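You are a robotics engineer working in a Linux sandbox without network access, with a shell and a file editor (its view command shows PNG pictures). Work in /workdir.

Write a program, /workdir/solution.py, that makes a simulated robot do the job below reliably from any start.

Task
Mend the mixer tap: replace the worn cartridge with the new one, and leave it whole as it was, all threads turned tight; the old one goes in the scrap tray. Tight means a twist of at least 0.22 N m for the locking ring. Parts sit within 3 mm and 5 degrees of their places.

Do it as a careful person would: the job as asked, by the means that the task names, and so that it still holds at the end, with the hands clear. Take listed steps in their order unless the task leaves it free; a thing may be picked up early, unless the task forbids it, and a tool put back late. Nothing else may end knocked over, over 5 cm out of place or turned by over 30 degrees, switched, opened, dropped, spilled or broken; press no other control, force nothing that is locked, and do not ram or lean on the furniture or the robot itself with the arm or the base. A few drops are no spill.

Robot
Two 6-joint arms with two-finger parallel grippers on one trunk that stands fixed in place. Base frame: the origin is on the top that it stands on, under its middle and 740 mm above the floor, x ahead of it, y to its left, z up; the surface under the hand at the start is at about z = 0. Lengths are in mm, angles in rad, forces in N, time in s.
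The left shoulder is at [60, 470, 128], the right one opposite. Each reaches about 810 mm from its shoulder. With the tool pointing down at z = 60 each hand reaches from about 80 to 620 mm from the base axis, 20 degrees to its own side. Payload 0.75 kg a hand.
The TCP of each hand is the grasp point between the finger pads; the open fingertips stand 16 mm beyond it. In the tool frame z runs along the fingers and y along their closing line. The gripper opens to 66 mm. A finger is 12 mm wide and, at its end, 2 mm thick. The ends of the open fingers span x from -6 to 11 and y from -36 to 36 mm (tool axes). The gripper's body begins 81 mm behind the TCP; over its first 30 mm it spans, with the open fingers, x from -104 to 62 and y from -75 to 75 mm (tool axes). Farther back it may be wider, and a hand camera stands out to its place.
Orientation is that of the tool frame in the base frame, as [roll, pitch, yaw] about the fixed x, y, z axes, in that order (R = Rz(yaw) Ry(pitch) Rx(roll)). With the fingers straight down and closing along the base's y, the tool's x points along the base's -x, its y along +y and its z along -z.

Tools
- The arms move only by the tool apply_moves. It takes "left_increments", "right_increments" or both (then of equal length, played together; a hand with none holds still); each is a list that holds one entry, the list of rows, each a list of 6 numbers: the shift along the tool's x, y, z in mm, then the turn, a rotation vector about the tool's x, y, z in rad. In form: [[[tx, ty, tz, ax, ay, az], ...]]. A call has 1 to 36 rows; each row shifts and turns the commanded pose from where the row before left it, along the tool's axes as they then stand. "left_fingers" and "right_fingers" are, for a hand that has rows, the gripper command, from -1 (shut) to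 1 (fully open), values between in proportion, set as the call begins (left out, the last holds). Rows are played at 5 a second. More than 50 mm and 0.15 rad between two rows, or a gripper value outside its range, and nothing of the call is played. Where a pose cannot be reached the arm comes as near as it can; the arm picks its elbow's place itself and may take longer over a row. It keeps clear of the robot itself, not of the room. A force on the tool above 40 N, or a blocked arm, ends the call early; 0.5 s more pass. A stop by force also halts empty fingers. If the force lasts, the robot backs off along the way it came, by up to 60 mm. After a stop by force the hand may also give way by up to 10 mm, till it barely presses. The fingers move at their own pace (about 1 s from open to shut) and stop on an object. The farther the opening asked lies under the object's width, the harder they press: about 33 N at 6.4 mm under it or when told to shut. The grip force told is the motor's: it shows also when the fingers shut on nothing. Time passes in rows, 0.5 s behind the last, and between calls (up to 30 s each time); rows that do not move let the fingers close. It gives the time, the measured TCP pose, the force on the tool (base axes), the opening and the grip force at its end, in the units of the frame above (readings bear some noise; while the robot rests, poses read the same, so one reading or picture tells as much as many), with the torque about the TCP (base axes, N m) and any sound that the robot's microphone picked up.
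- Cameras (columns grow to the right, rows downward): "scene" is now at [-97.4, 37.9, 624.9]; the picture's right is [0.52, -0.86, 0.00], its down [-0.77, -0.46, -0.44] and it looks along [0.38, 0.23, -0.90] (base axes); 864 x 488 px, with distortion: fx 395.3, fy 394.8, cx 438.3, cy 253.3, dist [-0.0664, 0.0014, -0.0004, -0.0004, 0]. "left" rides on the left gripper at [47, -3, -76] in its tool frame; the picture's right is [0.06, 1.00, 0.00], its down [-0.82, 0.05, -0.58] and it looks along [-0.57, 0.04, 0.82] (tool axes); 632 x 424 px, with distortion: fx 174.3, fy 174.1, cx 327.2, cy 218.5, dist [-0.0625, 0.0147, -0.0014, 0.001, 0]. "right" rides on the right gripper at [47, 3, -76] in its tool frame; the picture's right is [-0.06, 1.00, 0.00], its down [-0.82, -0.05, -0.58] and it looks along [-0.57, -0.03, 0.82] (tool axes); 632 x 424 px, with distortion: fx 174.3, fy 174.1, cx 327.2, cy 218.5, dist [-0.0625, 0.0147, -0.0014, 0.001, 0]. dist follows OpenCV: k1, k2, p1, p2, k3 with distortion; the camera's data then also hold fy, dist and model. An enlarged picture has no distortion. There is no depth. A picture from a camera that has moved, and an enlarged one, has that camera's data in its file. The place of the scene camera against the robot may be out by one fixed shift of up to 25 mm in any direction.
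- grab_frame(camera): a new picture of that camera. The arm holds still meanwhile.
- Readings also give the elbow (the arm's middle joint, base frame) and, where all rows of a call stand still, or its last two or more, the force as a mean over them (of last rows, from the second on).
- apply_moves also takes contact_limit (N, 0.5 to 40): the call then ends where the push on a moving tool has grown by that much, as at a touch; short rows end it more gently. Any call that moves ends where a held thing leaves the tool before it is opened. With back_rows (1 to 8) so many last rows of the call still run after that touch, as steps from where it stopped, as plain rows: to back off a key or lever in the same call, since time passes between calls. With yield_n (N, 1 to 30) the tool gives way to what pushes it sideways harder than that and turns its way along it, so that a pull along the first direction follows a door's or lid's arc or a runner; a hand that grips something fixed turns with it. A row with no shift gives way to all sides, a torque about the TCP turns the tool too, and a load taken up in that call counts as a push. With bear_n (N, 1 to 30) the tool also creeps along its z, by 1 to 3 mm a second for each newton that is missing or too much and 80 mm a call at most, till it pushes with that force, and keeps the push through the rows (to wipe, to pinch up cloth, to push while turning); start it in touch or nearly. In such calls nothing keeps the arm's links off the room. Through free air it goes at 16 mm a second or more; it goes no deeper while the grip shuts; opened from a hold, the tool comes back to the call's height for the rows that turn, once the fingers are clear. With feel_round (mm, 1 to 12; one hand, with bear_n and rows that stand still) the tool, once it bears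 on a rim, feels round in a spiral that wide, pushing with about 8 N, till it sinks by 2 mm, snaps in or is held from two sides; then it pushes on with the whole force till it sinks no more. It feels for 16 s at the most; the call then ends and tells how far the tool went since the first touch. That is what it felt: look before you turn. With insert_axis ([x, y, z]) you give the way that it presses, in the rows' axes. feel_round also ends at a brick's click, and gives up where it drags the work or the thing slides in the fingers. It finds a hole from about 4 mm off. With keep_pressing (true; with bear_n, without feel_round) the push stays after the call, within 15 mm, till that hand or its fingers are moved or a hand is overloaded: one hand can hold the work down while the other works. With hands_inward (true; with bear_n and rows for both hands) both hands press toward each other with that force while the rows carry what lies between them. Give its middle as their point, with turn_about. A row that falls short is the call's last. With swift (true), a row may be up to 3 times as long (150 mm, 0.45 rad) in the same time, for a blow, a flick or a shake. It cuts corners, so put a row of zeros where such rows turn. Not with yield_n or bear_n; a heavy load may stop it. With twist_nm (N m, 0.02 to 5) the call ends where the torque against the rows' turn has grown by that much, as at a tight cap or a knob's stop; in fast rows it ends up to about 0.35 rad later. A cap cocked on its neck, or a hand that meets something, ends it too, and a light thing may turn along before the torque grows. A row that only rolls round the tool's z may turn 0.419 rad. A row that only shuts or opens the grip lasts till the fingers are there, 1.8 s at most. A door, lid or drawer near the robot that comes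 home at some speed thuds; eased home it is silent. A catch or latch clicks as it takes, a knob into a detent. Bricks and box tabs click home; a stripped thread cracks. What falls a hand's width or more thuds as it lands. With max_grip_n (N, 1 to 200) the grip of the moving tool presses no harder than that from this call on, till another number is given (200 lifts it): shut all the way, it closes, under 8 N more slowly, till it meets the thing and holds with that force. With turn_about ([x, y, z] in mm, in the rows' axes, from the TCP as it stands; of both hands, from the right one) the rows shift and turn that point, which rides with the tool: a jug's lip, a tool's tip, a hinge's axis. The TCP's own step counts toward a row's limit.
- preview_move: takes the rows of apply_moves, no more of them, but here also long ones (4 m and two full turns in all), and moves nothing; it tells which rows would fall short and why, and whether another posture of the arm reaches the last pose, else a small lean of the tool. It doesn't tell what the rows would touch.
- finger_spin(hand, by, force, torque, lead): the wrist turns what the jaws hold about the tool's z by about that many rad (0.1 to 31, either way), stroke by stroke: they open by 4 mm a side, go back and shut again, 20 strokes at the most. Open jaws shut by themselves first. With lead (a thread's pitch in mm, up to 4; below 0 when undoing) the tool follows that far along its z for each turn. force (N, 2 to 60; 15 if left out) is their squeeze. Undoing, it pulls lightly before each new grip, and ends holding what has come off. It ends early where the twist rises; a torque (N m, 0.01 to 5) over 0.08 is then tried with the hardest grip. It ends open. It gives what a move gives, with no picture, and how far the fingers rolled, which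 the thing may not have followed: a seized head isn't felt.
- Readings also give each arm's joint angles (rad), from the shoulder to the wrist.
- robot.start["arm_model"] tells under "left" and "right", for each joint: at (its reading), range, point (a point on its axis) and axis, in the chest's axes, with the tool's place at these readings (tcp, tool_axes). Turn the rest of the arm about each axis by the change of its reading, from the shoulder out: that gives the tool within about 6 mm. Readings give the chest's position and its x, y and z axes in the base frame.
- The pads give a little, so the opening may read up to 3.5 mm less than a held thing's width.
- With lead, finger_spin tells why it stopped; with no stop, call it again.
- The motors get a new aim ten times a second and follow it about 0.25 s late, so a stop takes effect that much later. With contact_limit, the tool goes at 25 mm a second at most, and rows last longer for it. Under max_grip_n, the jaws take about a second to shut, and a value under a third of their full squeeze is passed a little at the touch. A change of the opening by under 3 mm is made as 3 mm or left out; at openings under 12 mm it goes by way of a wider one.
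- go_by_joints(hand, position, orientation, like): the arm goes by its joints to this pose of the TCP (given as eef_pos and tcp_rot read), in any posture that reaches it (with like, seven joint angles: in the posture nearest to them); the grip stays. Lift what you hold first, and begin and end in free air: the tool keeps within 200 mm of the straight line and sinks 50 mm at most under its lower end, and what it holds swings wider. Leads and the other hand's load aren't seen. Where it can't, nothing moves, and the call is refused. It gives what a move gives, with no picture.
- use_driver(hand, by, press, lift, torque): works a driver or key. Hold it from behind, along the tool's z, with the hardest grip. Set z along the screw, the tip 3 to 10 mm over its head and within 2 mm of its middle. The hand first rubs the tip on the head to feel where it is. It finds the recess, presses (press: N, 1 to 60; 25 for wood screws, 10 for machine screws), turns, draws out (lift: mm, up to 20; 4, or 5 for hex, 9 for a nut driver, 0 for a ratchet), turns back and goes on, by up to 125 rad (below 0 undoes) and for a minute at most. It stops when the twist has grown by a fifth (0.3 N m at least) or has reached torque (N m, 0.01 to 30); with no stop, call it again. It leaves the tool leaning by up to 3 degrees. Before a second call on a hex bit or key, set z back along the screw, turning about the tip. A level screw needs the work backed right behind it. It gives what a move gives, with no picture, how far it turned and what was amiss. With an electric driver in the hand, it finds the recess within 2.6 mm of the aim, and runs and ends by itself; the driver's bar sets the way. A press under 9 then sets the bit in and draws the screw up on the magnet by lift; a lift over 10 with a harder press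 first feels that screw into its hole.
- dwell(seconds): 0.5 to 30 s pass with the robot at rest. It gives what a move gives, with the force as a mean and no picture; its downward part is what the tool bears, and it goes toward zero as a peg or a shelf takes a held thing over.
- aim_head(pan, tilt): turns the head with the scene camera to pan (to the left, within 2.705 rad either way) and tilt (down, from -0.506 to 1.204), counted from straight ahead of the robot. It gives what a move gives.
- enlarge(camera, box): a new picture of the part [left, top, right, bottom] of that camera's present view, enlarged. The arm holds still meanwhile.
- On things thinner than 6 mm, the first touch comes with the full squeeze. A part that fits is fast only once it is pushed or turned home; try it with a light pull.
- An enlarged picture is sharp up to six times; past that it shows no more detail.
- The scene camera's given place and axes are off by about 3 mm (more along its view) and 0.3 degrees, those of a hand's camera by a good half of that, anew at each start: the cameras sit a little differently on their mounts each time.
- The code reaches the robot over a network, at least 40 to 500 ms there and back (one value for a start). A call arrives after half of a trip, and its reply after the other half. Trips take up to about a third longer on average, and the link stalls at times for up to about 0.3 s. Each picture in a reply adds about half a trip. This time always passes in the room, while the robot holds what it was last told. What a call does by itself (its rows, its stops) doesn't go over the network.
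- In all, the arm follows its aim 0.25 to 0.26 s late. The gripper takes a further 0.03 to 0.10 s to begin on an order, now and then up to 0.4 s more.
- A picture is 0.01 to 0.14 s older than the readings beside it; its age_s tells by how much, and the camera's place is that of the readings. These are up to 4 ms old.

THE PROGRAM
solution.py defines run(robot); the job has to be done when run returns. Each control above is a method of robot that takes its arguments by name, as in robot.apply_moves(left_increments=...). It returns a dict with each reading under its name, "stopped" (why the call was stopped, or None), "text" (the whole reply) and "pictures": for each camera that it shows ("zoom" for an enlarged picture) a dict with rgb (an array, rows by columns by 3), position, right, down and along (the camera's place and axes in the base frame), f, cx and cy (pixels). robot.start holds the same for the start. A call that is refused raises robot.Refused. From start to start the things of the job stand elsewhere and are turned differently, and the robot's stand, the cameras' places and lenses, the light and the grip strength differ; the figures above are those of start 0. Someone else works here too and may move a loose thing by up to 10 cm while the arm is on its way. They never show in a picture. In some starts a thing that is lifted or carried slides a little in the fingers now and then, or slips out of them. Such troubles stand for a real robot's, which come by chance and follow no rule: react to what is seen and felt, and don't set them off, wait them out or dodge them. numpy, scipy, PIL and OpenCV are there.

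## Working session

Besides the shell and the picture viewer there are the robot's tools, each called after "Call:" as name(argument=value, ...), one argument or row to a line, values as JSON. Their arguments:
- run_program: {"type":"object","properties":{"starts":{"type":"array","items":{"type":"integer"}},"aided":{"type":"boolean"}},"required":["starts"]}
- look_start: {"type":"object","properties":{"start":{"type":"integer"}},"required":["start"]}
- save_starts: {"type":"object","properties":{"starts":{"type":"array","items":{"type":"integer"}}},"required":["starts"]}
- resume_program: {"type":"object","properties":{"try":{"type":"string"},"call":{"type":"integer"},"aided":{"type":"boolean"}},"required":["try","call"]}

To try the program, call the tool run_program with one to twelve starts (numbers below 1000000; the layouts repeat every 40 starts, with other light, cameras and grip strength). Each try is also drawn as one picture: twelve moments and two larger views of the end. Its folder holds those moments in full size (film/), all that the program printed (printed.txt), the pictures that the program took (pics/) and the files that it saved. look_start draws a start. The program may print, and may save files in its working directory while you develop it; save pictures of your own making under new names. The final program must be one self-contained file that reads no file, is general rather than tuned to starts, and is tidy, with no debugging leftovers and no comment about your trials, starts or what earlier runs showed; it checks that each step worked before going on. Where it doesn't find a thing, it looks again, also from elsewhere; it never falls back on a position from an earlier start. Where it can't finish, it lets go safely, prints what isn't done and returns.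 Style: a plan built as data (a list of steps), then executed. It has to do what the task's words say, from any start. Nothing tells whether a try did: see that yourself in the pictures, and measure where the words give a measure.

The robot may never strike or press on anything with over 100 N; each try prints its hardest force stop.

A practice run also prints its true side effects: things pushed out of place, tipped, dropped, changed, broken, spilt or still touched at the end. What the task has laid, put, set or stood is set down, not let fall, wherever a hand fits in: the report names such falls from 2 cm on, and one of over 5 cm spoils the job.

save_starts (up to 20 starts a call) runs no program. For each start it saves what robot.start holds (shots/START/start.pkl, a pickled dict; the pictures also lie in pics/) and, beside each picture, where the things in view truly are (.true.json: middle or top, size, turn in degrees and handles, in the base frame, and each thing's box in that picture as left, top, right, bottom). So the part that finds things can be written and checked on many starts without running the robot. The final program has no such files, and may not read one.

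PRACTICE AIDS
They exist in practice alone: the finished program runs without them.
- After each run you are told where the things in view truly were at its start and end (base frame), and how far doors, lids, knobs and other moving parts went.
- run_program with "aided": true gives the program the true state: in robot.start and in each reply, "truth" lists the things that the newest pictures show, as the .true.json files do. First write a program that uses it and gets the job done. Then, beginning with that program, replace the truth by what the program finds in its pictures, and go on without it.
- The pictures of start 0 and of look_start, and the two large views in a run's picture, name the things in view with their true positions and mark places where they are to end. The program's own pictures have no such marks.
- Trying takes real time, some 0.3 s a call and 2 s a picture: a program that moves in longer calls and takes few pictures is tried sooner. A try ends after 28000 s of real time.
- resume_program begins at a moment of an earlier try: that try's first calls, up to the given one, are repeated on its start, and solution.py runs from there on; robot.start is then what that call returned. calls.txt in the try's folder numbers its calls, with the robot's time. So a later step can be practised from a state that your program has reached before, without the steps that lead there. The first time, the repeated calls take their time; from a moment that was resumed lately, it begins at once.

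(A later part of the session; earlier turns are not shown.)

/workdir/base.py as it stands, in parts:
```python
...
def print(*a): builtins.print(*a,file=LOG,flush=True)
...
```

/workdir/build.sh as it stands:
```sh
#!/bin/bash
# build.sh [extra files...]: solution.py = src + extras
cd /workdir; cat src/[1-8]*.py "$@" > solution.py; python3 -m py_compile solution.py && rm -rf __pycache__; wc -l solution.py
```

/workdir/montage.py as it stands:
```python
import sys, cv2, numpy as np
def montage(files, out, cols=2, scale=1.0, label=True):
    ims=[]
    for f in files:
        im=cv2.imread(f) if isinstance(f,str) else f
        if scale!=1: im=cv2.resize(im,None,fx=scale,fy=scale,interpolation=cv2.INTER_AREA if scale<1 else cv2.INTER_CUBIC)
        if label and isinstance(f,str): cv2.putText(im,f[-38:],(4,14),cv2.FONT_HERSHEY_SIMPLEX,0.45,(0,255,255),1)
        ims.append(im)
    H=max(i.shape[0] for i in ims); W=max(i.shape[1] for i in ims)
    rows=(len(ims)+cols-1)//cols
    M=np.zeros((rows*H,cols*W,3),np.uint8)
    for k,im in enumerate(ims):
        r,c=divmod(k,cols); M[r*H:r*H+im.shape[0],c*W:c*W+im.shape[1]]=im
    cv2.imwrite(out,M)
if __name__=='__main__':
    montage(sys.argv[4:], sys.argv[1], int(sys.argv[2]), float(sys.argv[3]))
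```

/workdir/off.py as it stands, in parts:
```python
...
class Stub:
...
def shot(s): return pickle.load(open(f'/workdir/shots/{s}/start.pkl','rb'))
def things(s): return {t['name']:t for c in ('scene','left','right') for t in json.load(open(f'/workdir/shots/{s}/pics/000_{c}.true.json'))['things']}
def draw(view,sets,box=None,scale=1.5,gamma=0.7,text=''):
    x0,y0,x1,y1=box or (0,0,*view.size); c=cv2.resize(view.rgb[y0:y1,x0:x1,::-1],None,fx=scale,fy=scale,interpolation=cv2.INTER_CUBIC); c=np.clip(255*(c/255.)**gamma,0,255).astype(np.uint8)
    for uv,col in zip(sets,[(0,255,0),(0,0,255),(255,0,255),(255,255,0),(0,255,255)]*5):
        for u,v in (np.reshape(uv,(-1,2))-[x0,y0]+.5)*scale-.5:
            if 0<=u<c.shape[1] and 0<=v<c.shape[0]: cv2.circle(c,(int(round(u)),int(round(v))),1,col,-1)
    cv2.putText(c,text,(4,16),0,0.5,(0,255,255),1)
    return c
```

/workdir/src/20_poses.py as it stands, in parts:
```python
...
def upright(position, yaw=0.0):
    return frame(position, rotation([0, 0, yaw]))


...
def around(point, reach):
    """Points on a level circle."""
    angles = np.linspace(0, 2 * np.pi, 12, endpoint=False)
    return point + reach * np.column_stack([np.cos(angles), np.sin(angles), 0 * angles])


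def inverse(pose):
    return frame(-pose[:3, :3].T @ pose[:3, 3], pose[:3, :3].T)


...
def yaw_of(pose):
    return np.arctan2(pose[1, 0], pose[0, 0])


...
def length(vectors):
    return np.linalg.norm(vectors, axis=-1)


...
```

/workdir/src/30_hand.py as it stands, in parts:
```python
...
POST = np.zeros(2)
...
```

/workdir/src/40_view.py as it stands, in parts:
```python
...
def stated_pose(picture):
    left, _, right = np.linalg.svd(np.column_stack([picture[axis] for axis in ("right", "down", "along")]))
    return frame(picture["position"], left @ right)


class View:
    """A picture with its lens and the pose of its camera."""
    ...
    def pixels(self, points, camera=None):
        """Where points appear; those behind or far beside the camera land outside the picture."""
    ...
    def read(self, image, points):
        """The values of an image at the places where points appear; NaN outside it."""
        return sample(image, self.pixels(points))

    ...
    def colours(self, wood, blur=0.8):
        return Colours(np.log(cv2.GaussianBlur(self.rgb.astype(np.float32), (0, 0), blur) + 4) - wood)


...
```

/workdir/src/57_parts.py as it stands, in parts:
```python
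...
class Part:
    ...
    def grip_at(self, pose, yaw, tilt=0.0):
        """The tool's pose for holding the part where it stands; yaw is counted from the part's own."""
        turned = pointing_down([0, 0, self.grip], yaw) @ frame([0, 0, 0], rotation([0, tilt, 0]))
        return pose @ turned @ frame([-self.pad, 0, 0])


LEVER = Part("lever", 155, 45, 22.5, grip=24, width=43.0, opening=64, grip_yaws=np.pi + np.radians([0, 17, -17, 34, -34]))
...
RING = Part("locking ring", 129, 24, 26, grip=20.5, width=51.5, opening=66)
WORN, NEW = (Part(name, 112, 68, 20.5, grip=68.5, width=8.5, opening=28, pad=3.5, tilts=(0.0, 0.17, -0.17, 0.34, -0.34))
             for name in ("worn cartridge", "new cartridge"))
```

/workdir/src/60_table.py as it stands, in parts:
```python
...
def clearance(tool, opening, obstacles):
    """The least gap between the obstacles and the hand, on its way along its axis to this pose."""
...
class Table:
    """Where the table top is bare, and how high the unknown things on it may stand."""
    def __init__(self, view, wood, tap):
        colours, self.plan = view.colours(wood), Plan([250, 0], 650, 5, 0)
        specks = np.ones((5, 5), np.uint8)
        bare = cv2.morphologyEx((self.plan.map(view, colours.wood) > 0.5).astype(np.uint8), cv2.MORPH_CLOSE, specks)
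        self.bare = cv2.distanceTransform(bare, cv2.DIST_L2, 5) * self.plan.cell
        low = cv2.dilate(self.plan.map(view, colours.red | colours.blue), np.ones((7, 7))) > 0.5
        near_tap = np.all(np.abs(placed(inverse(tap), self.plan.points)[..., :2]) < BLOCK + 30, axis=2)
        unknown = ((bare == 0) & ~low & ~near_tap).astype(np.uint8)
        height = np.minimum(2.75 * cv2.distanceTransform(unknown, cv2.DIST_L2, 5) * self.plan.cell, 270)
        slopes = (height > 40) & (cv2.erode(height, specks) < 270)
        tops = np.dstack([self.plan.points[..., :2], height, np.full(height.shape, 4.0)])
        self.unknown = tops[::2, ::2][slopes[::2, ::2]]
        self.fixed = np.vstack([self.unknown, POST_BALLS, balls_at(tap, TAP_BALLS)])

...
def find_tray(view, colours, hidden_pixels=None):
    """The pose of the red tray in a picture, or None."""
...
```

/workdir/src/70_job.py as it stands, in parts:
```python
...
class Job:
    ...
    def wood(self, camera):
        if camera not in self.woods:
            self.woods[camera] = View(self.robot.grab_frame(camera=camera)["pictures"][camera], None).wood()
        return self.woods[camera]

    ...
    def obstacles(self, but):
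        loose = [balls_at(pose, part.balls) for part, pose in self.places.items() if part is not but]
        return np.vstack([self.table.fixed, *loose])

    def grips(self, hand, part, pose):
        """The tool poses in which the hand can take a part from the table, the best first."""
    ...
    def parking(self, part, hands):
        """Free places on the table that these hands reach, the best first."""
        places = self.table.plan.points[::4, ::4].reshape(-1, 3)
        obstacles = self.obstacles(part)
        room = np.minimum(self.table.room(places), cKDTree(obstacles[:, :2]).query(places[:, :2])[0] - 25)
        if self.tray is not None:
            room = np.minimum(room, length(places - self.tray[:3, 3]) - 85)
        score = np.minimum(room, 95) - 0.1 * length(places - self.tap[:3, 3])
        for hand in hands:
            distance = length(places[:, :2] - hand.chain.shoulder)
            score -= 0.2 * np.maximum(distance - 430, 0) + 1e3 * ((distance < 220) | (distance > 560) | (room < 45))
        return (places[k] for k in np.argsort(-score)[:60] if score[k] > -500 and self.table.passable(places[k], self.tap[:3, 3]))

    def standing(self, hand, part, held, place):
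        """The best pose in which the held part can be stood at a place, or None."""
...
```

```bash
cd /workdir && cat > an13.py <<'EOF'
from off import *
import time
ims=[]
for s in range(20):
    st=shot(s); T=things(s); pic=st['pictures']['scene']; v=View(pic,stated_pose(pic)); w=v.wood(); t=time.time()
    tap=upright([*T['locking ring']['centre'][:2],0],np.radians(T['locking ring']['yaw'])+np.pi)
    job=Job(Stub(st)); job.tap=tap; job.hand=job.hands[0]; job.table=Table(v,w,tap); job.tray=find_tray(v,v.colours(w))
    c=T['new cartridge']; job.places[NEW]=upright([*c['centre'][:2],0],np.radians(c['yaw']))
    g=next(job.grips(job.hand,NEW,job.places[NEW]),None)
    for part in (LEVER,RING):
        held=inverse(part.grip_at(np.eye(4),np.pi))
        for place in job.parking(part,[job.hand]):
            pose=job.standing(job.hand,part,held,place)
            if pose is not None: job.places[part]=pose; break
    relay=next(job.parking(WORN,job.hands),None)
    print(s,'tray err',None if job.tray is None else (job.tray[:2,3]-T['scrap tray']['centre'][:2] if 'scrap tray' in T else job.tray[:2,3]),'grip',None if g is None else (np.degrees([yaw_of(g),np.arccos(-g[2,2])]).round(),clearance(g,28,job.obstacles(NEW)).round()),{p.name:q[:2,3] for p,q in job.places.items()},relay,round(time.time()-t,1))
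    ob=job.obstacles(None); 
    ims.append(draw(v,[v.pixels(job.table.unknown[::2,:3]),v.pixels(ob[len(job.table.unknown):,:3]),v.pixels(np.vstack([around(q[:3,3],30) for q in job.places.values()])),v.pixels(around(relay,20)) if relay is not None else []],scale=0.72,text=str(s)))
montage([ims[k] for k in (0,1,2,4,8,10,11,12,14,15,17,19)],'v/a.png',3)
EOF
python3 an13.py
```

```text
0 tray err [ 4.11 10.11] grip (array([117.,   0.]), np.float64(20.0)) {'new cartridge': array([401., 157.]), 'lever': array([140.,  90.]), 'locking ring': array([200., 210.])} [120. -70.   0.] 0.6
1 tray err [ 1.29 -6.82] grip (array([111.,   0.]), np.float64(41.0)) {'new cartridge': array([260., -45.]), 'lever': array([240., 330.]), 'locking ring': array([380., 190.])} [300.  30.   0.] 1.0
2 tray err [13.41  4.88] grip (array([83.,  0.]), np.float64(43.0)) {'new cartridge': array([186., 109.]), 'lever': array([120., 210.]), 'locking ring': array([460., 390.])} [160. -30.   0.] 1.1
3 tray err [6.6  9.37] grip (array([107.,   0.]), np.float64(38.0)) {'new cartridge': array([165.,  53.]), 'lever': array([340., 350.]), 'locking ring': array([ 20., 170.])} [160. -70.   0.] 1.0
4 tray err [10.75  1.65] grip (array([122.,   0.]), np.float64(20.0)) {'new cartridge': array([ 89., 113.]), 'lever': array([-40., 150.]), 'locking ring': array([320., 290.])} None 1.0
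5 tray err [18.71  3.17] grip (array([104.,   0.]), np.float64(103.0)) {'new cartridge': array([102., 237.]), 'lever': array([140.,  90.]), 'locking ring': array([480., 350.])} [120. -70.   0.] 0.6
6 tray err [9.79 9.07] grip (array([119.,   0.]), np.float64(42.0)) {'new cartridge': array([169., 197.]), 'lever': array([140.,  70.]), 'locking ring': array([480., 390.])} None 0.6
7 tray err [ 3.03 22.45] grip (array([86.,  0.]), np.float64(26.0)) {'new cartridge': array([ 67., 171.]), 'lever': array([380., 310.]), 'locking ring': array([-20., 250.])} None 1.0
8 tray err [10.46  4.74] grip (array([99.,  0.]), np.float64(38.0)) {'new cartridge': array([ 75., 299.]), 'lever': array([-120.,  190.]), 'locking ring': array([280., 390.])} None 1.0
9 tray err [13.74  5.1 ] grip (array([87.,  0.]), np.float64(34.0)) {'new cartridge': array([ 60., 233.]), 'lever': array([-40., 150.]), 'locking ring': array([-60., 270.])} None 1.0
10 tray err [ 7.08 17.47] grip (array([179.,  19.]), np.float64(15.0)) {'new cartridge': array([191., 194.]), 'lever': array([ 60., 210.]), 'locking ring': array([220., 310.])} None 0.9
11 tray err [8.09 2.86] grip (array([145.,   0.]), np.float64(41.0)) {'new cartridge': array([191., 366.]), 'lever': array([140.,  90.]), 'locking ring': array([160., 210.])} [120. -70.   0.] 0.6
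12 tray err [  69.59 -173.15] grip (array([120.,   0.]), np.float64(21.0)) {'new cartridge': array([163.,  41.]), 'lever': array([260., 190.]), 'locking ring': array([280., 310.])} [240. -50.   0.] 1.0
13 tray err [15.73  3.1 ] grip (array([91.,  0.]), np.float64(29.0)) {'new cartridge': array([ 61., 242.]), 'lever': array([ 60., 130.]), 'locking ring': array([480., 310.])} None 1.0
14 tray err [ 199.55 -128.4 ] grip (array([104.,   0.]), np.float64(29.0)) {'new cartridge': array([191.,  91.]), 'lever': array([280., 190.]), 'locking ring': array([280., 330.])} [300.  10.   0.] 1.0
15 tray err [ 205.69 -139.76] grip (array([109.,   0.]), np.float64(17.0)) {'new cartridge': array([165.,  11.]), 'lever': array([280., 190.]), 'locking ring': array([280., 310.])} [280.  30.   0.] 1.0
16 tray err [1.55 2.79] grip (array([69.,  0.]), np.float64(70.0)) {'new cartridge': array([  9., 281.]), 'lever': array([  0., 150.]), 'locking ring': array([340., 290.])} None 1.0
17 tray err [-2.64 15.55] grip (array([131.,   0.]), np.float64(25.0)) {'new cartridge': array([ 58., 119.]), 'lever': array([-40., 190.]), 'locking ring': array([380., 270.])} None 1.0
18 tray err [-1.01  0.71] grip (array([131.,  10.]), np.float64(24.0)) {'new cartridge': array([240., 222.]), 'lever': array([140., 150.]), 'locking ring': array([400., 430.])} [180. -30.   0.] 0.6
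19 tray err [4.36 3.69] grip (array([143.,   0.]), np.float64(22.0)) {'new cartridge': array([ 30., 112.]), 'lever': array([-40., 250.]), 'locking ring': array([280., 390.])} None 1.0
```

View /workdir/v/a.png

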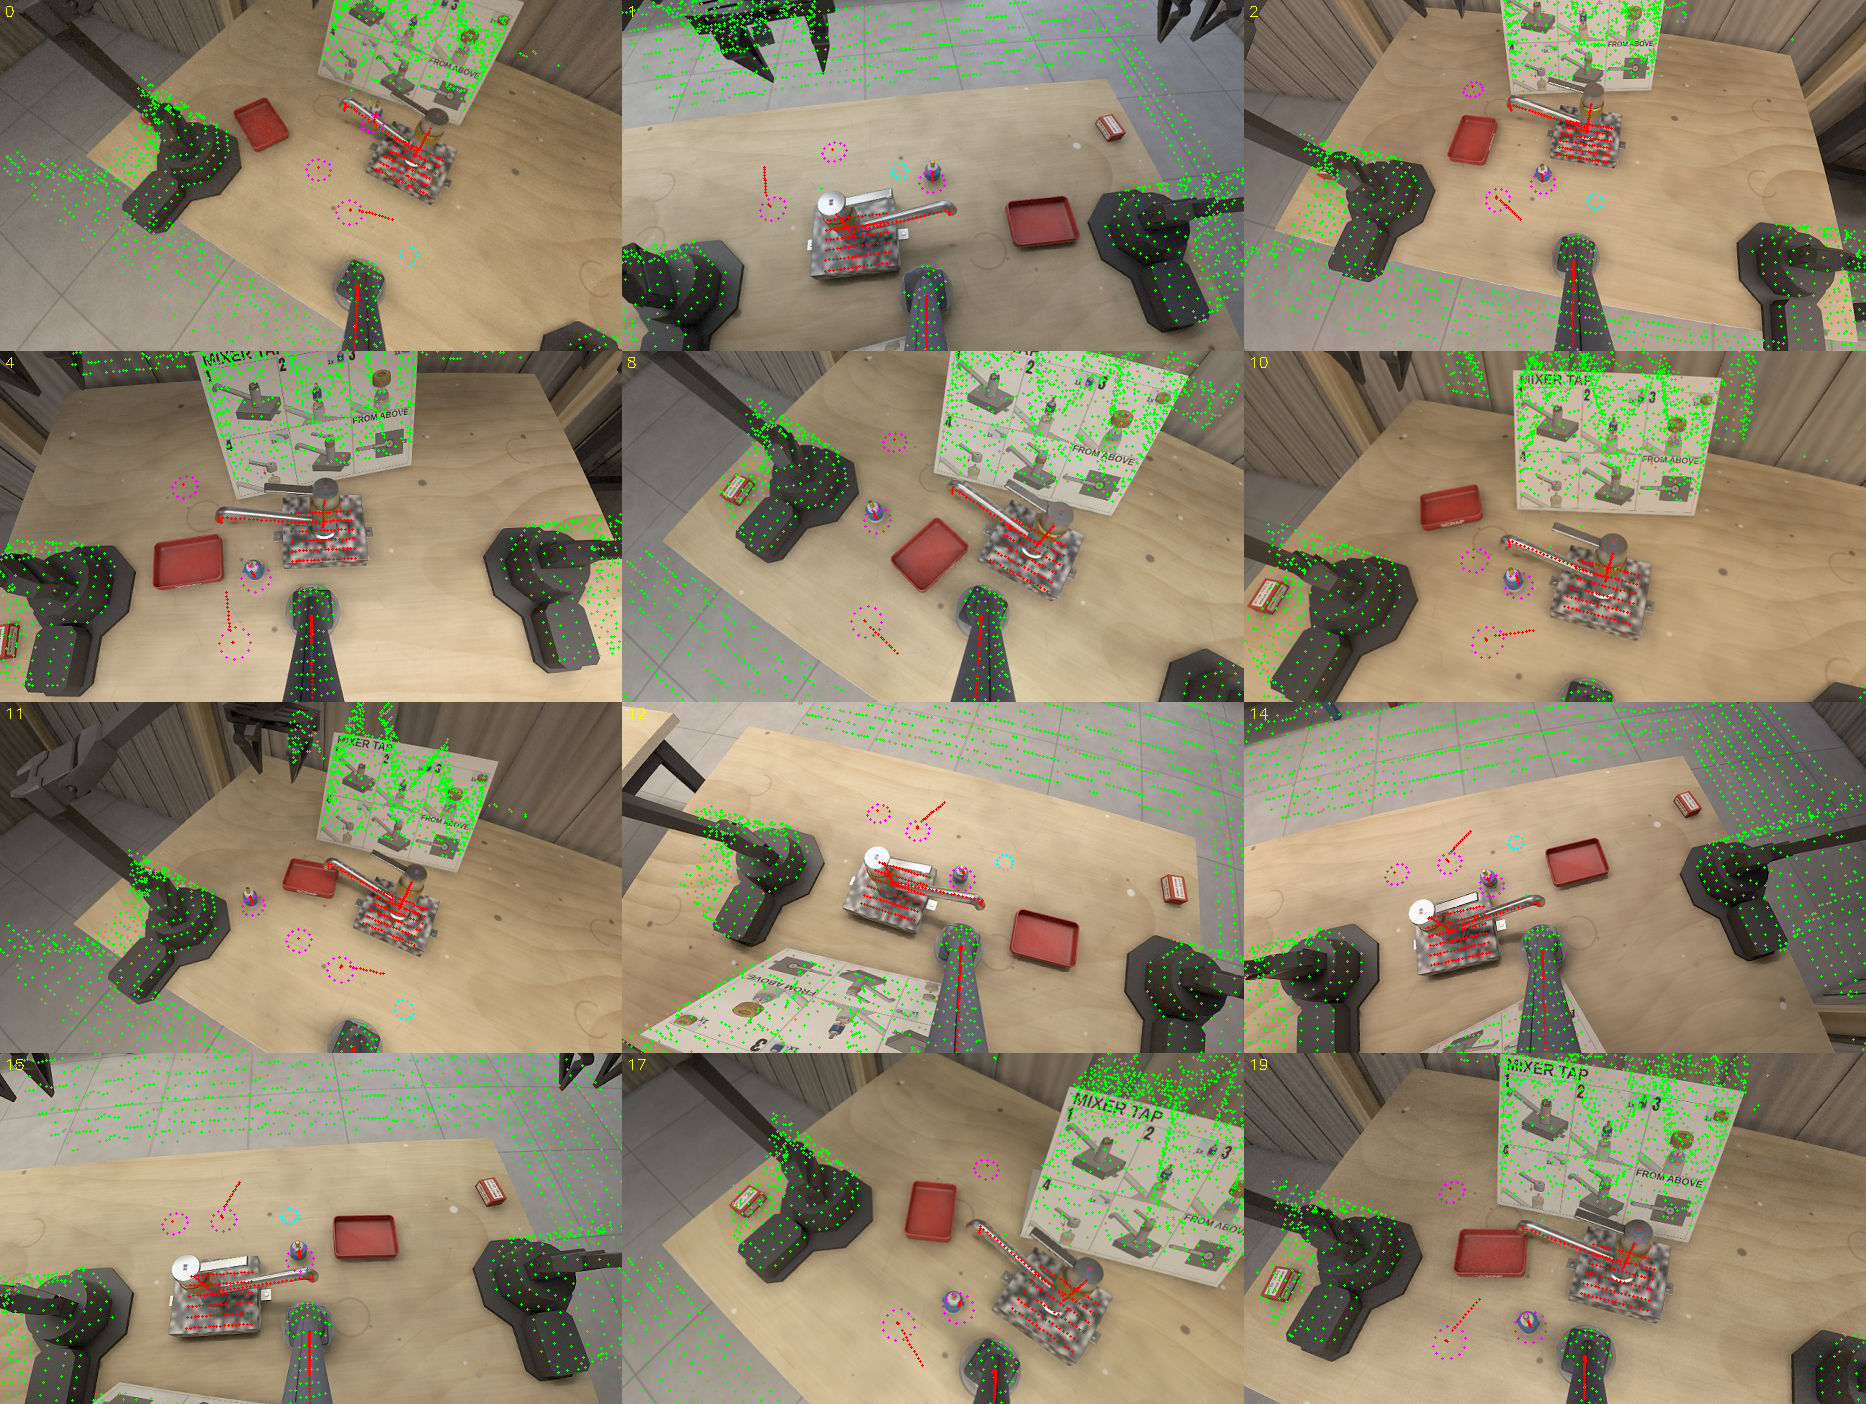

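```bash
cd /workdir && python3 - <<'EOF'
p='src/60_table.py'; s=open(p).read()
s=s.replace('''        unknown = ((bare == 0) & ~low & ~near_tap).astype(np.uint8)
''','''        regions = cv2.connectedComponents(((bare > 0) | low | near_tap).astype(np.uint8))[1]
        unknown = (regions != regions[near_tap][0]).astype(np.uint8)
''')
open(p,'w').write(s)
p='src/70_job.py'; s=open(p).read()
s=s.replace("- 0.1 * length(places - self.tap[:3, 3])\n","- 0.1 * length(places - self.tap[:3, 3]) - 0.3 * np.maximum(200 - length(places[:, :2] - POST), 0)\n")
open(p,'w').write(s)
EOF
./build.sh dev_tail.py dev_truth.py
```

```text
1330 solution.py
```

Call:
run_program(
  starts=[0,4,10,11],
  aided=true,
)

```text
start 0: the program ran to its end; ended at 190 s after 138 calls; force stops 0; side effects: mx worn is still touched; picture: runs/014_start0/film.png
truly, at the start (base frame, mm): new cartridge middle [401.0, 157.0, 34.0], turned 57.0 degrees; locking ring middle [320.0, 20.0, 141.0], turned -90.0 degrees; tap lever middle [320.0, 58.0, 177.0], turned -90.0 degrees; tray top [227.0, 398.0, 4.0], turned -119.0 degrees; scrap tray middle [227.0, 398.0, 13.0], turned -119.0 degrees; leaflet middle [577.0, 167.0, 133.0], turned -85.0 degrees
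truly, at the end (base frame, mm): new cartridge middle [401.0, 157.0, 34.0], turned 57.0 degrees; locking ring middle [56.0, 210.0, 12.0], turned 13.0 degrees; tap lever middle [170.0, 163.0, 23.0], turned -114.0 degrees; worn cartridge middle [321.0, 20.0, 146.0], turned -90.0 degrees; tray top [227.0, 398.0, 4.0], turned -119.0 degrees; leaflet middle [577.0, 167.0, 133.0], turned -85.0 degrees; scrap tray middle [227.0, 398.0, 13.0], turned -119.0 degrees
Stopped: the fingers missed the worn cartridge. Not done: put the worn cartridge in the scrap tray, seat, put the new cartridge in, look, screw the locking ring on, look, push the lever on, look, take the hands away.
calls 138 clock 190.5 real 160

start 4: the program ran to its end; ended at 70 s after 42 calls; force stops 1, the hardest at 40 N; side effects: mx lever is still touched; picture: runs/014_start4/film.png
truly, at the start (base frame, mm): new cartridge middle [89.0, 113.0, 34.0], turned 2.0 degrees; locking ring middle [170.0, -30.0, 141.0], turned -90.0 degrees; tap lever middle [170.0, 8.0, 177.0], turned -90.0 degrees; tray top [116.0, 251.0, 4.0], turned -83.0 degrees; scrap tray middle [116.0, 251.0, 13.0], turned -83.0 degrees
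truly, at the end (base frame, mm): new cartridge middle [89.0, 113.0, 34.0], turned 2.0 degrees; locking ring middle [170.0, -30.0, 141.0], turned -90.0 degrees; tap lever middle [170.0, 8.0, 179.0], turned -91.0 degrees; tray top [116.0, 251.0, 4.0], turned -83.0 degrees; leaflet middle [397.0, -27.0, 133.0], turned -79.0 degrees; scrap tray middle [116.0, 251.0, 13.0], turned -83.0 degrees
Stopped: the lever does not come off. Not done: take the lever off, unscrew the locking ring, put the worn cartridge in the scrap tray, seat, put the new cartridge in, look, screw the locking ring on, look, push the lever on, look, take the hands away.
calls 42 clock 69.6 real 56

start 10: the program ran to its end; ended at 58 s after 36 calls; force stops 0; side effects: none; picture: runs/014_start10/film.png
truly, at the start (base frame, mm): new cartridge middle [191.0, 194.0, 34.0], turned 179.0 degrees; locking ring middle [220.0, 20.0, 141.0], turned -90.0 degrees; tap lever middle [220.0, 58.0, 177.0], turned -90.0 degrees; tray top [331.0, 407.0, 4.0], turned -59.0 degrees; scrap tray middle [331.0, 407.0, 13.0], turned -59.0 degrees
truly, at the end (base frame, mm): new cartridge middle [242.0, 211.0, 18.0], turned 108.0 degrees; locking ring middle [220.0, 20.0, 141.0], turned -90.0 degrees; tap lever middle [196.0, 151.0, 23.0], turned 145.0 degrees; worn cartridge middle [220.0, 20.0, 146.0], turned -90.0 degrees; tray top [331.0, 407.0, 4.0], turned -59.0 degrees; leaflet middle [519.0, 76.0, 133.0], turned -76.0 degrees
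Stopped: the lever does not come off. Not done: take the lever off, unscrew the locking ring, put the worn cartridge in the scrap tray, seat, put the new cartridge in, look, screw the locking ring on, look, push the lever on, look, take the hands away.
calls 36 clock 57.7 real 48

start 11: the program ran to its end; ended at 58 s after 34 calls; force stops 1, the hardest at 40 N; side effects: mx lever is still touched; picture: runs/014_start11/film.png
truly, at the start (base frame, mm): new cartridge middle [191.0, 366.0, 34.0], turned -80.0 degrees; locking ring middle [320.0, 20.0, 141.0], turned -90.0 degrees; tap lever middle [320.0, 58.0, 177.0], turned -90.0 degrees; tray top [326.0, 263.0, 4.0], turned -76.0 degrees; scrap tray middle [326.0, 263.0, 13.0], turned -76.0 degrees; leaflet middle [600.0, 130.0, 133.0], turned -81.0 degrees
truly, at the end (base frame, mm): new cartridge middle [191.0, 366.0, 34.0], turned -80.0 degrees; locking ring middle [320.0, 20.0, 141.0], turned -90.0 degrees; tap lever middle [320.0, 58.0, 177.0], turned -90.0 degrees; tray top [326.0, 263.0, 4.0], turned -76.0 degrees; scrap tray middle [326.0, 263.0, 13.0], turned -76.0 degrees; leaflet middle [600.0, 130.0, 133.0], turned -81.0 degrees
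Stopped: the lever does not come off. Not done: take the lever off, unscrew the locking ring, put the worn cartridge in the scrap tray, seat, put the new cartridge in, look, screw the locking ring on, look, push the lever on, look, take the hands away.
calls 34 clock 57.9 real 49
```

```bash
cd /workdir && cut -c1-200 runs/014_start4/log.txt | tail -42; for s in 10 11; do grep CAL runs/014_start$s/log.txt; tail -12 runs/014_start$s/log.txt| cut -c1-260; done
```

```text
   2        picture survey
   3        picture survey
   5    9.3 l calibrate/travel/follow                      p   -2.7    3.0  261.7 tilt 3.7 q6 0.01 F -5.9 22.0 -12.4 tw-0.06 wu   9 w 66.1  
   6        picture calibrate
   7        picture calibrate
  10   17.1 l calibrate/travel/follow                      p  -14.4   20.2  229.6 tilt 0.8 q6-2.10 F  1.7 -5.7  -0.9 tw-0.04 wu   3 w 66.1  
  11        picture calibrate
  13   23.2 l calibrate/travel/follow                      p  -27.4  -14.9  233.8 tilt 1.4 q6 0.03 F -1.5 11.8  -7.7 tw 0.00 wu  -7 w 66.1  
  14        picture calibrate
  16   31.0 l calibrate/travel/follow                      p    8.4   -7.6  240.9 tilt 2.1 q6 2.06 F -2.5  7.5  -1.3 tw 0.02 wu  -5 w 66.1  
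  17        picture calibrate
  19   37.4 l calibrate/travel/follow                      p  -12.7   -2.5  243.1 tilt 1.0 q6 1.00 F  5.0-22.0   9.0 tw-0.00 wu   4 w 66.1  
  20        picture calibrate
CAL dq [-0.07  0.3   2.82 -1.64  1.42] mount [-0.64 -1.36 -1.93] [-0.17  0.2   0.15] lift 1.9 tap [167.04 -34.26] 90.0 agree [110.    95.   120.   103.     0.18   0.3    0.28   0.62]
  21   41.9 l remove_lever/grip_on_tap/fingers             p   -0.8   -0.8  243.3 tilt 1.1 q6 1.00 F  3.5-17.6   6.9 tw-0.04 wu   4 w 66.1  
  23   46.3 l remove_lever/grip_on_tap/travel/follow       p    0.4    0.2  219.6 tilt 0.6 q6 2.61 F  6.3-27.9   9.2 tw 0.04 wu  -3 w 66.1  
  24   47.4 l remove_lever/grip_on_tap/lower/nudge         p    0.3    0.8  215.1 tilt 0.5 q6 2.61 F  6.1-28.3  10.3 tw 0.02 wu  -1 w 66.1  
  25   48.5 l remove_lever/grip_on_tap/lower/nudge         p    0.6    0.7  211.0 tilt 0.1 q6 2.61 F  4.6-27.1   9.5 tw-0.06 wu   0 w 66.1  
  26   49.7 l remove_lever/grip_on_tap/lower/nudge         p   -0.1   -2.5  207.0 tilt 0.6 q6 2.61 F  4.1-18.5   5.4 tw 0.01 wu   3 w 66.1  
  27   50.8 l remove_lever/grip_on_tap/lower/nudge         p    0.0    0.1  207.0 tilt 0.4 q6 2.61 F  1.8-12.2   2.0 tw-0.05 wu   0 w 66.1  
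  28   51.8 l remove_lever/grip_on_tap/lower/nudge         p    0.3    0.7  199.5 tilt 0.8 q6 2.61 F  0.4 -5.4   6.8 tw 0.02 wu  -0 w 66.1  
  29   52.9 l remove_lever/grip_on_tap/lower/nudge         p   -0.1    0.2  193.7 tilt 0.2 q6 2.61 F  4.8-26.8   8.2 tw-0.09 wu  -0 w 66.1  
  30   54.1 l remove_lever/grip_on_tap/lower/nudge         p    0.3   -1.1  190.1 tilt 0.2 q6 2.61 F  4.7-25.7   7.3 tw-0.02 wu   3 w 66.1  
  31   55.1 l remove_lever/grip_on_tap/lower/nudge         p   -0.3   -0.9  187.3 tilt 0.2 q6 2.61 F  5.6-24.2   6.5 tw 0.03 wu   1 w 66.1  
  32   56.1 l remove_lever/grip_on_tap/lower/nudge         p    0.3   -0.5  182.4 tilt 0.1 q6 2.61 F  6.2-24.8   6.9 tw 0.01 wu  -0 w 66.1  
  33   57.2 l remove_lever/grip_on_tap/lower/nudge         p    0.7    0.6  179.5 tilt 0.1 q6 2.61 F  4.7-22.9   7.0 tw-0.01 wu   1 w 66.1  
  34   58.2 l remove_lever/grip_on_tap/settle/nudge        p    0.6    0.2  179.2 tilt 0.2 q6 2.61 F  5.6-22.6   7.6 tw 0.04 wu   1 w 66.1  
  35   59.3 l remove_lever/grip_on_tap/settle/nudge        p    0.7    0.3  179.4 tilt 0.2 q6 2.61 F  1.1 -2.7  -1.2 tw-0.01 wu   1 w 66.1  
  36   60.3 l remove_lever/grip_on_tap/settle/nudge        p   -1.0   -0.2  177.0 tilt 0.4 q6 2.61 F  5.8-24.7   6.1 tw 0.03 wu   1 w 66.1  
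  37   61.5 l remove_lever/grip_on_tap/settle/nudge        p    1.3   -1.3  177.3 tilt 0.2 q6 2.61 F -4.6 21.1  -7.4 tw 0.00 wu   2 w 66.1  
  38   62.6 l remove_lever/grip_on_tap/settle/nudge        p    0.4   -0.9  179.4 tilt 0.4 q6 2.61 F -4.0 21.2  -7.3 tw 0.04 wu   1 w 66.1  
  39   63.6 l remove_lever/grip_on_tap/settle/nudge        p    0.1    1.0  179.7 tilt 0.4 q6 2.61 F -2.6 18.5  -5.4 tw 0.00 wu   2 w 66.1  
  40   64.7 l remove_lever/grip_on_tap/settle/nudge        p   -1.9   -0.0  179.5 tilt 0.4 q6 2.61 F  1.7 -7.5   5.8 tw-0.00 wu   0 w 66.1  
  41   66.7 l remove_lever/grip_on_tap/close_on/fingers    p   -1.8    0.2  178.8 tilt 0.6 q6 2.61 F  0.7 -3.6   4.0 tw-0.04 wu   3 w 45.9  
  42   69.6 l remove_lever/draw_out/move/follow            p   -3.1    0.2  181.4 tilt 2.2 q6 2.62 F  3.1-11.1   6.1 tw 0.01 wu  -0 w 45.4 stopped in row 11 (left hand): the force on the tool passed i
CAL dq [-0.13  0.04 -1.54  0.98  0.83] mount [ 0.32 -0.78  0.83] [-0.1  -0.02 -0.01] lift 3.1 tap [219.68  22.89] 90.7 agree [122.    80.    92.   124.     0.58   0.12   0.2    0.15]
  25   43.0 l remove_lever/grip_on_tap/lower/nudge         p    0.7    1.0  184.0 tilt 0.3 q6 2.79 F  7.1-19.3   5.5 tw 0.03 wu   5 w 65.9  
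  26   44.0 l remove_lever/grip_on_tap/lower/nudge         p    0.5   -0.3  181.0 tilt 0.3 q6 2.79 F  6.3-19.9   5.8 tw-0.02 wu   1 w 65.9  
  27   44.9 l remove_lever/grip_on_tap/lower/nudge         p    0.6   -0.9  177.8 tilt 0.1 q6 2.80 F  1.3 -3.6   5.1 tw 0.03 wu  -0 w 65.9  
  28   45.9 l remove_lever/grip_on_tap/settle/nudge        p   -1.0   -1.2  175.9 tilt 0.2 q6 2.80 F  2.5 -6.8   5.9 tw-0.02 wu   2 w 65.9  
  29   46.8 l remove_lever/grip_on_tap/settle/nudge        p   -0.0    1.5  178.9 tilt 0.4 q6 2.80 F -0.4  3.0  -7.6 tw 0.02 wu   4 w 65.9  
  30   47.8 l remove_lever/grip_on_tap/settle/nudge        p   -0.2    0.8  180.3 tilt 0.3 q6 2.80 F -0.8  3.6  -7.5 tw-0.00 wu   5 w 65.9  
  31   48.7 l remove_lever/grip_on_tap/settle/nudge        p   -0.5    0.3  180.9 tilt 0.4 q6 2.79 F  1.9 -6.4  -2.8 tw 0.02 wu   3 w 65.9  
  32   49.6 l remove_lever/grip_on_tap/settle/nudge        p    0.1    1.5  178.7 tilt 0.3 q6 2.79 F  7.0-20.3   5.5 tw-0.01 wu   1 w 65.9  
  33   50.6 l remove_lever/grip_on_tap/settle/nudge        p    1.0    0.4  178.5 tilt 0.4 q6 2.80 F -1.0  1.2  -4.2 tw-0.00 wu   0 w 65.9  
  34   51.6 l remove_lever/grip_on_tap/settle/nudge        p    0.5   -0.2  180.2 tilt 0.6 q6 2.80 F -3.5  7.3  -8.2 tw 0.02 wu   3 w 65.9  
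  35   53.5 l remove_lever/grip_on_tap/close_on/fingers    p   -0.3    0.1  180.7 tilt 0.9 q6 2.80 F  3.1 -9.9   3.3 tw-0.01 wu   5 w 43.0  
  36   57.7 l remove_lever/draw_out/move/follow            p   -1.9   -0.1  213.3 tilt 0.3 q6 2.80 F  3.6 -7.7   5.1 tw 0.04 wu  -0 w  0.0 stopped in row 13 (left hand): the held thing left the tool; the commanded pose is now the measured one heard: pop, thud
CAL dq [-0.18  0.2   1.45 -0.7   0.64] mount [-1.04  0.07  0.29] [-0.05  0.2   0.14] lift 0.2 tap [317.51  17.36] 89.6 agree [101.    86.   130.    97.     0.09   0.2    0.25   0.54]
  23   45.8 l remove_lever/grip_on_tap/lower/nudge         p    0.6   -0.7  197.1 tilt 0.2 q6 2.61 F 13.1-23.8   7.8 tw 0.02 wu   2 w 66.0  
  24   46.7 l remove_lever/grip_on_tap/lower/nudge         p    1.0   -0.1  193.0 tilt 0.2 q6 2.61 F 14.8-24.0   7.6 tw 0.01 wu   3 w 66.0  
  25   47.6 l remove_lever/grip_on_tap/lower/nudge         p   -0.4    1.5  188.6 tilt 0.5 q6 2.61 F 13.5-24.0   7.3 tw-0.05 wu   5 w 66.0  
  26   48.6 l remove_lever/grip_on_tap/lower/nudge         p    0.3   -0.2  185.3 tilt 0.3 q6 2.61 F 13.0-24.0   7.7 tw-0.03 wu   4 w 66.0  
  27   49.5 l remove_lever/grip_on_tap/lower/nudge         p    0.7   -0.9  181.1 tilt 0.3 q6 2.61 F 13.9-22.8   7.7 tw-0.02 wu   3 w 66.0  
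  28   50.3 l remove_lever/grip_on_tap/lower/nudge         p   -0.6    0.6  178.7 tilt 0.2 q6 2.60 F 13.2-22.8   6.8 tw 0.04 wu   2 w 66.0  
  29   51.2 l remove_lever/grip_on_tap/settle/nudge        p    0.2   -0.7  179.1 tilt 0.5 q6 2.60 F  8.2-14.7   1.0 tw 0.02 wu   2 w 66.0  
  30   52.1 l remove_lever/grip_on_tap/settle/nudge        p   -0.4    0.1  182.0 tilt 0.4 q6 2.60 F  1.2 -4.5  -5.4 tw-0.01 wu   1 w 66.0  
  31   53.1 l remove_lever/grip_on_tap/settle/nudge        p    0.4   -0.2  176.9 tilt 0.3 q6 2.60 F  1.9 -3.9   5.1 tw 0.02 wu   1 w 66.0  
  32   54.0 l remove_lever/grip_on_tap/settle/nudge        p   -0.2   -0.4  178.7 tilt 0.3 q6 2.60 F-10.4 20.3  -8.3 tw 0.03 wu   2 w 66.0  
  33   55.8 l remove_lever/grip_on_tap/close_on/fingers    p   -0.6   -0.6  178.5 tilt 0.1 q6 2.60 F  2.4 -2.9   6.1 tw-0.05 wu   2 w 43.0  
  34   57.9 l remove_lever/draw_out/move/follow            p   -1.1   -0.7  178.8 tilt 2.3 q6 2.61 F 10.1-18.3  14.2 tw-0.00 wu  -0 w 43.0 stopped in row 8 (left hand): the force on the tool passed its limit at 40 N (the readings are from after the stop); the 
```

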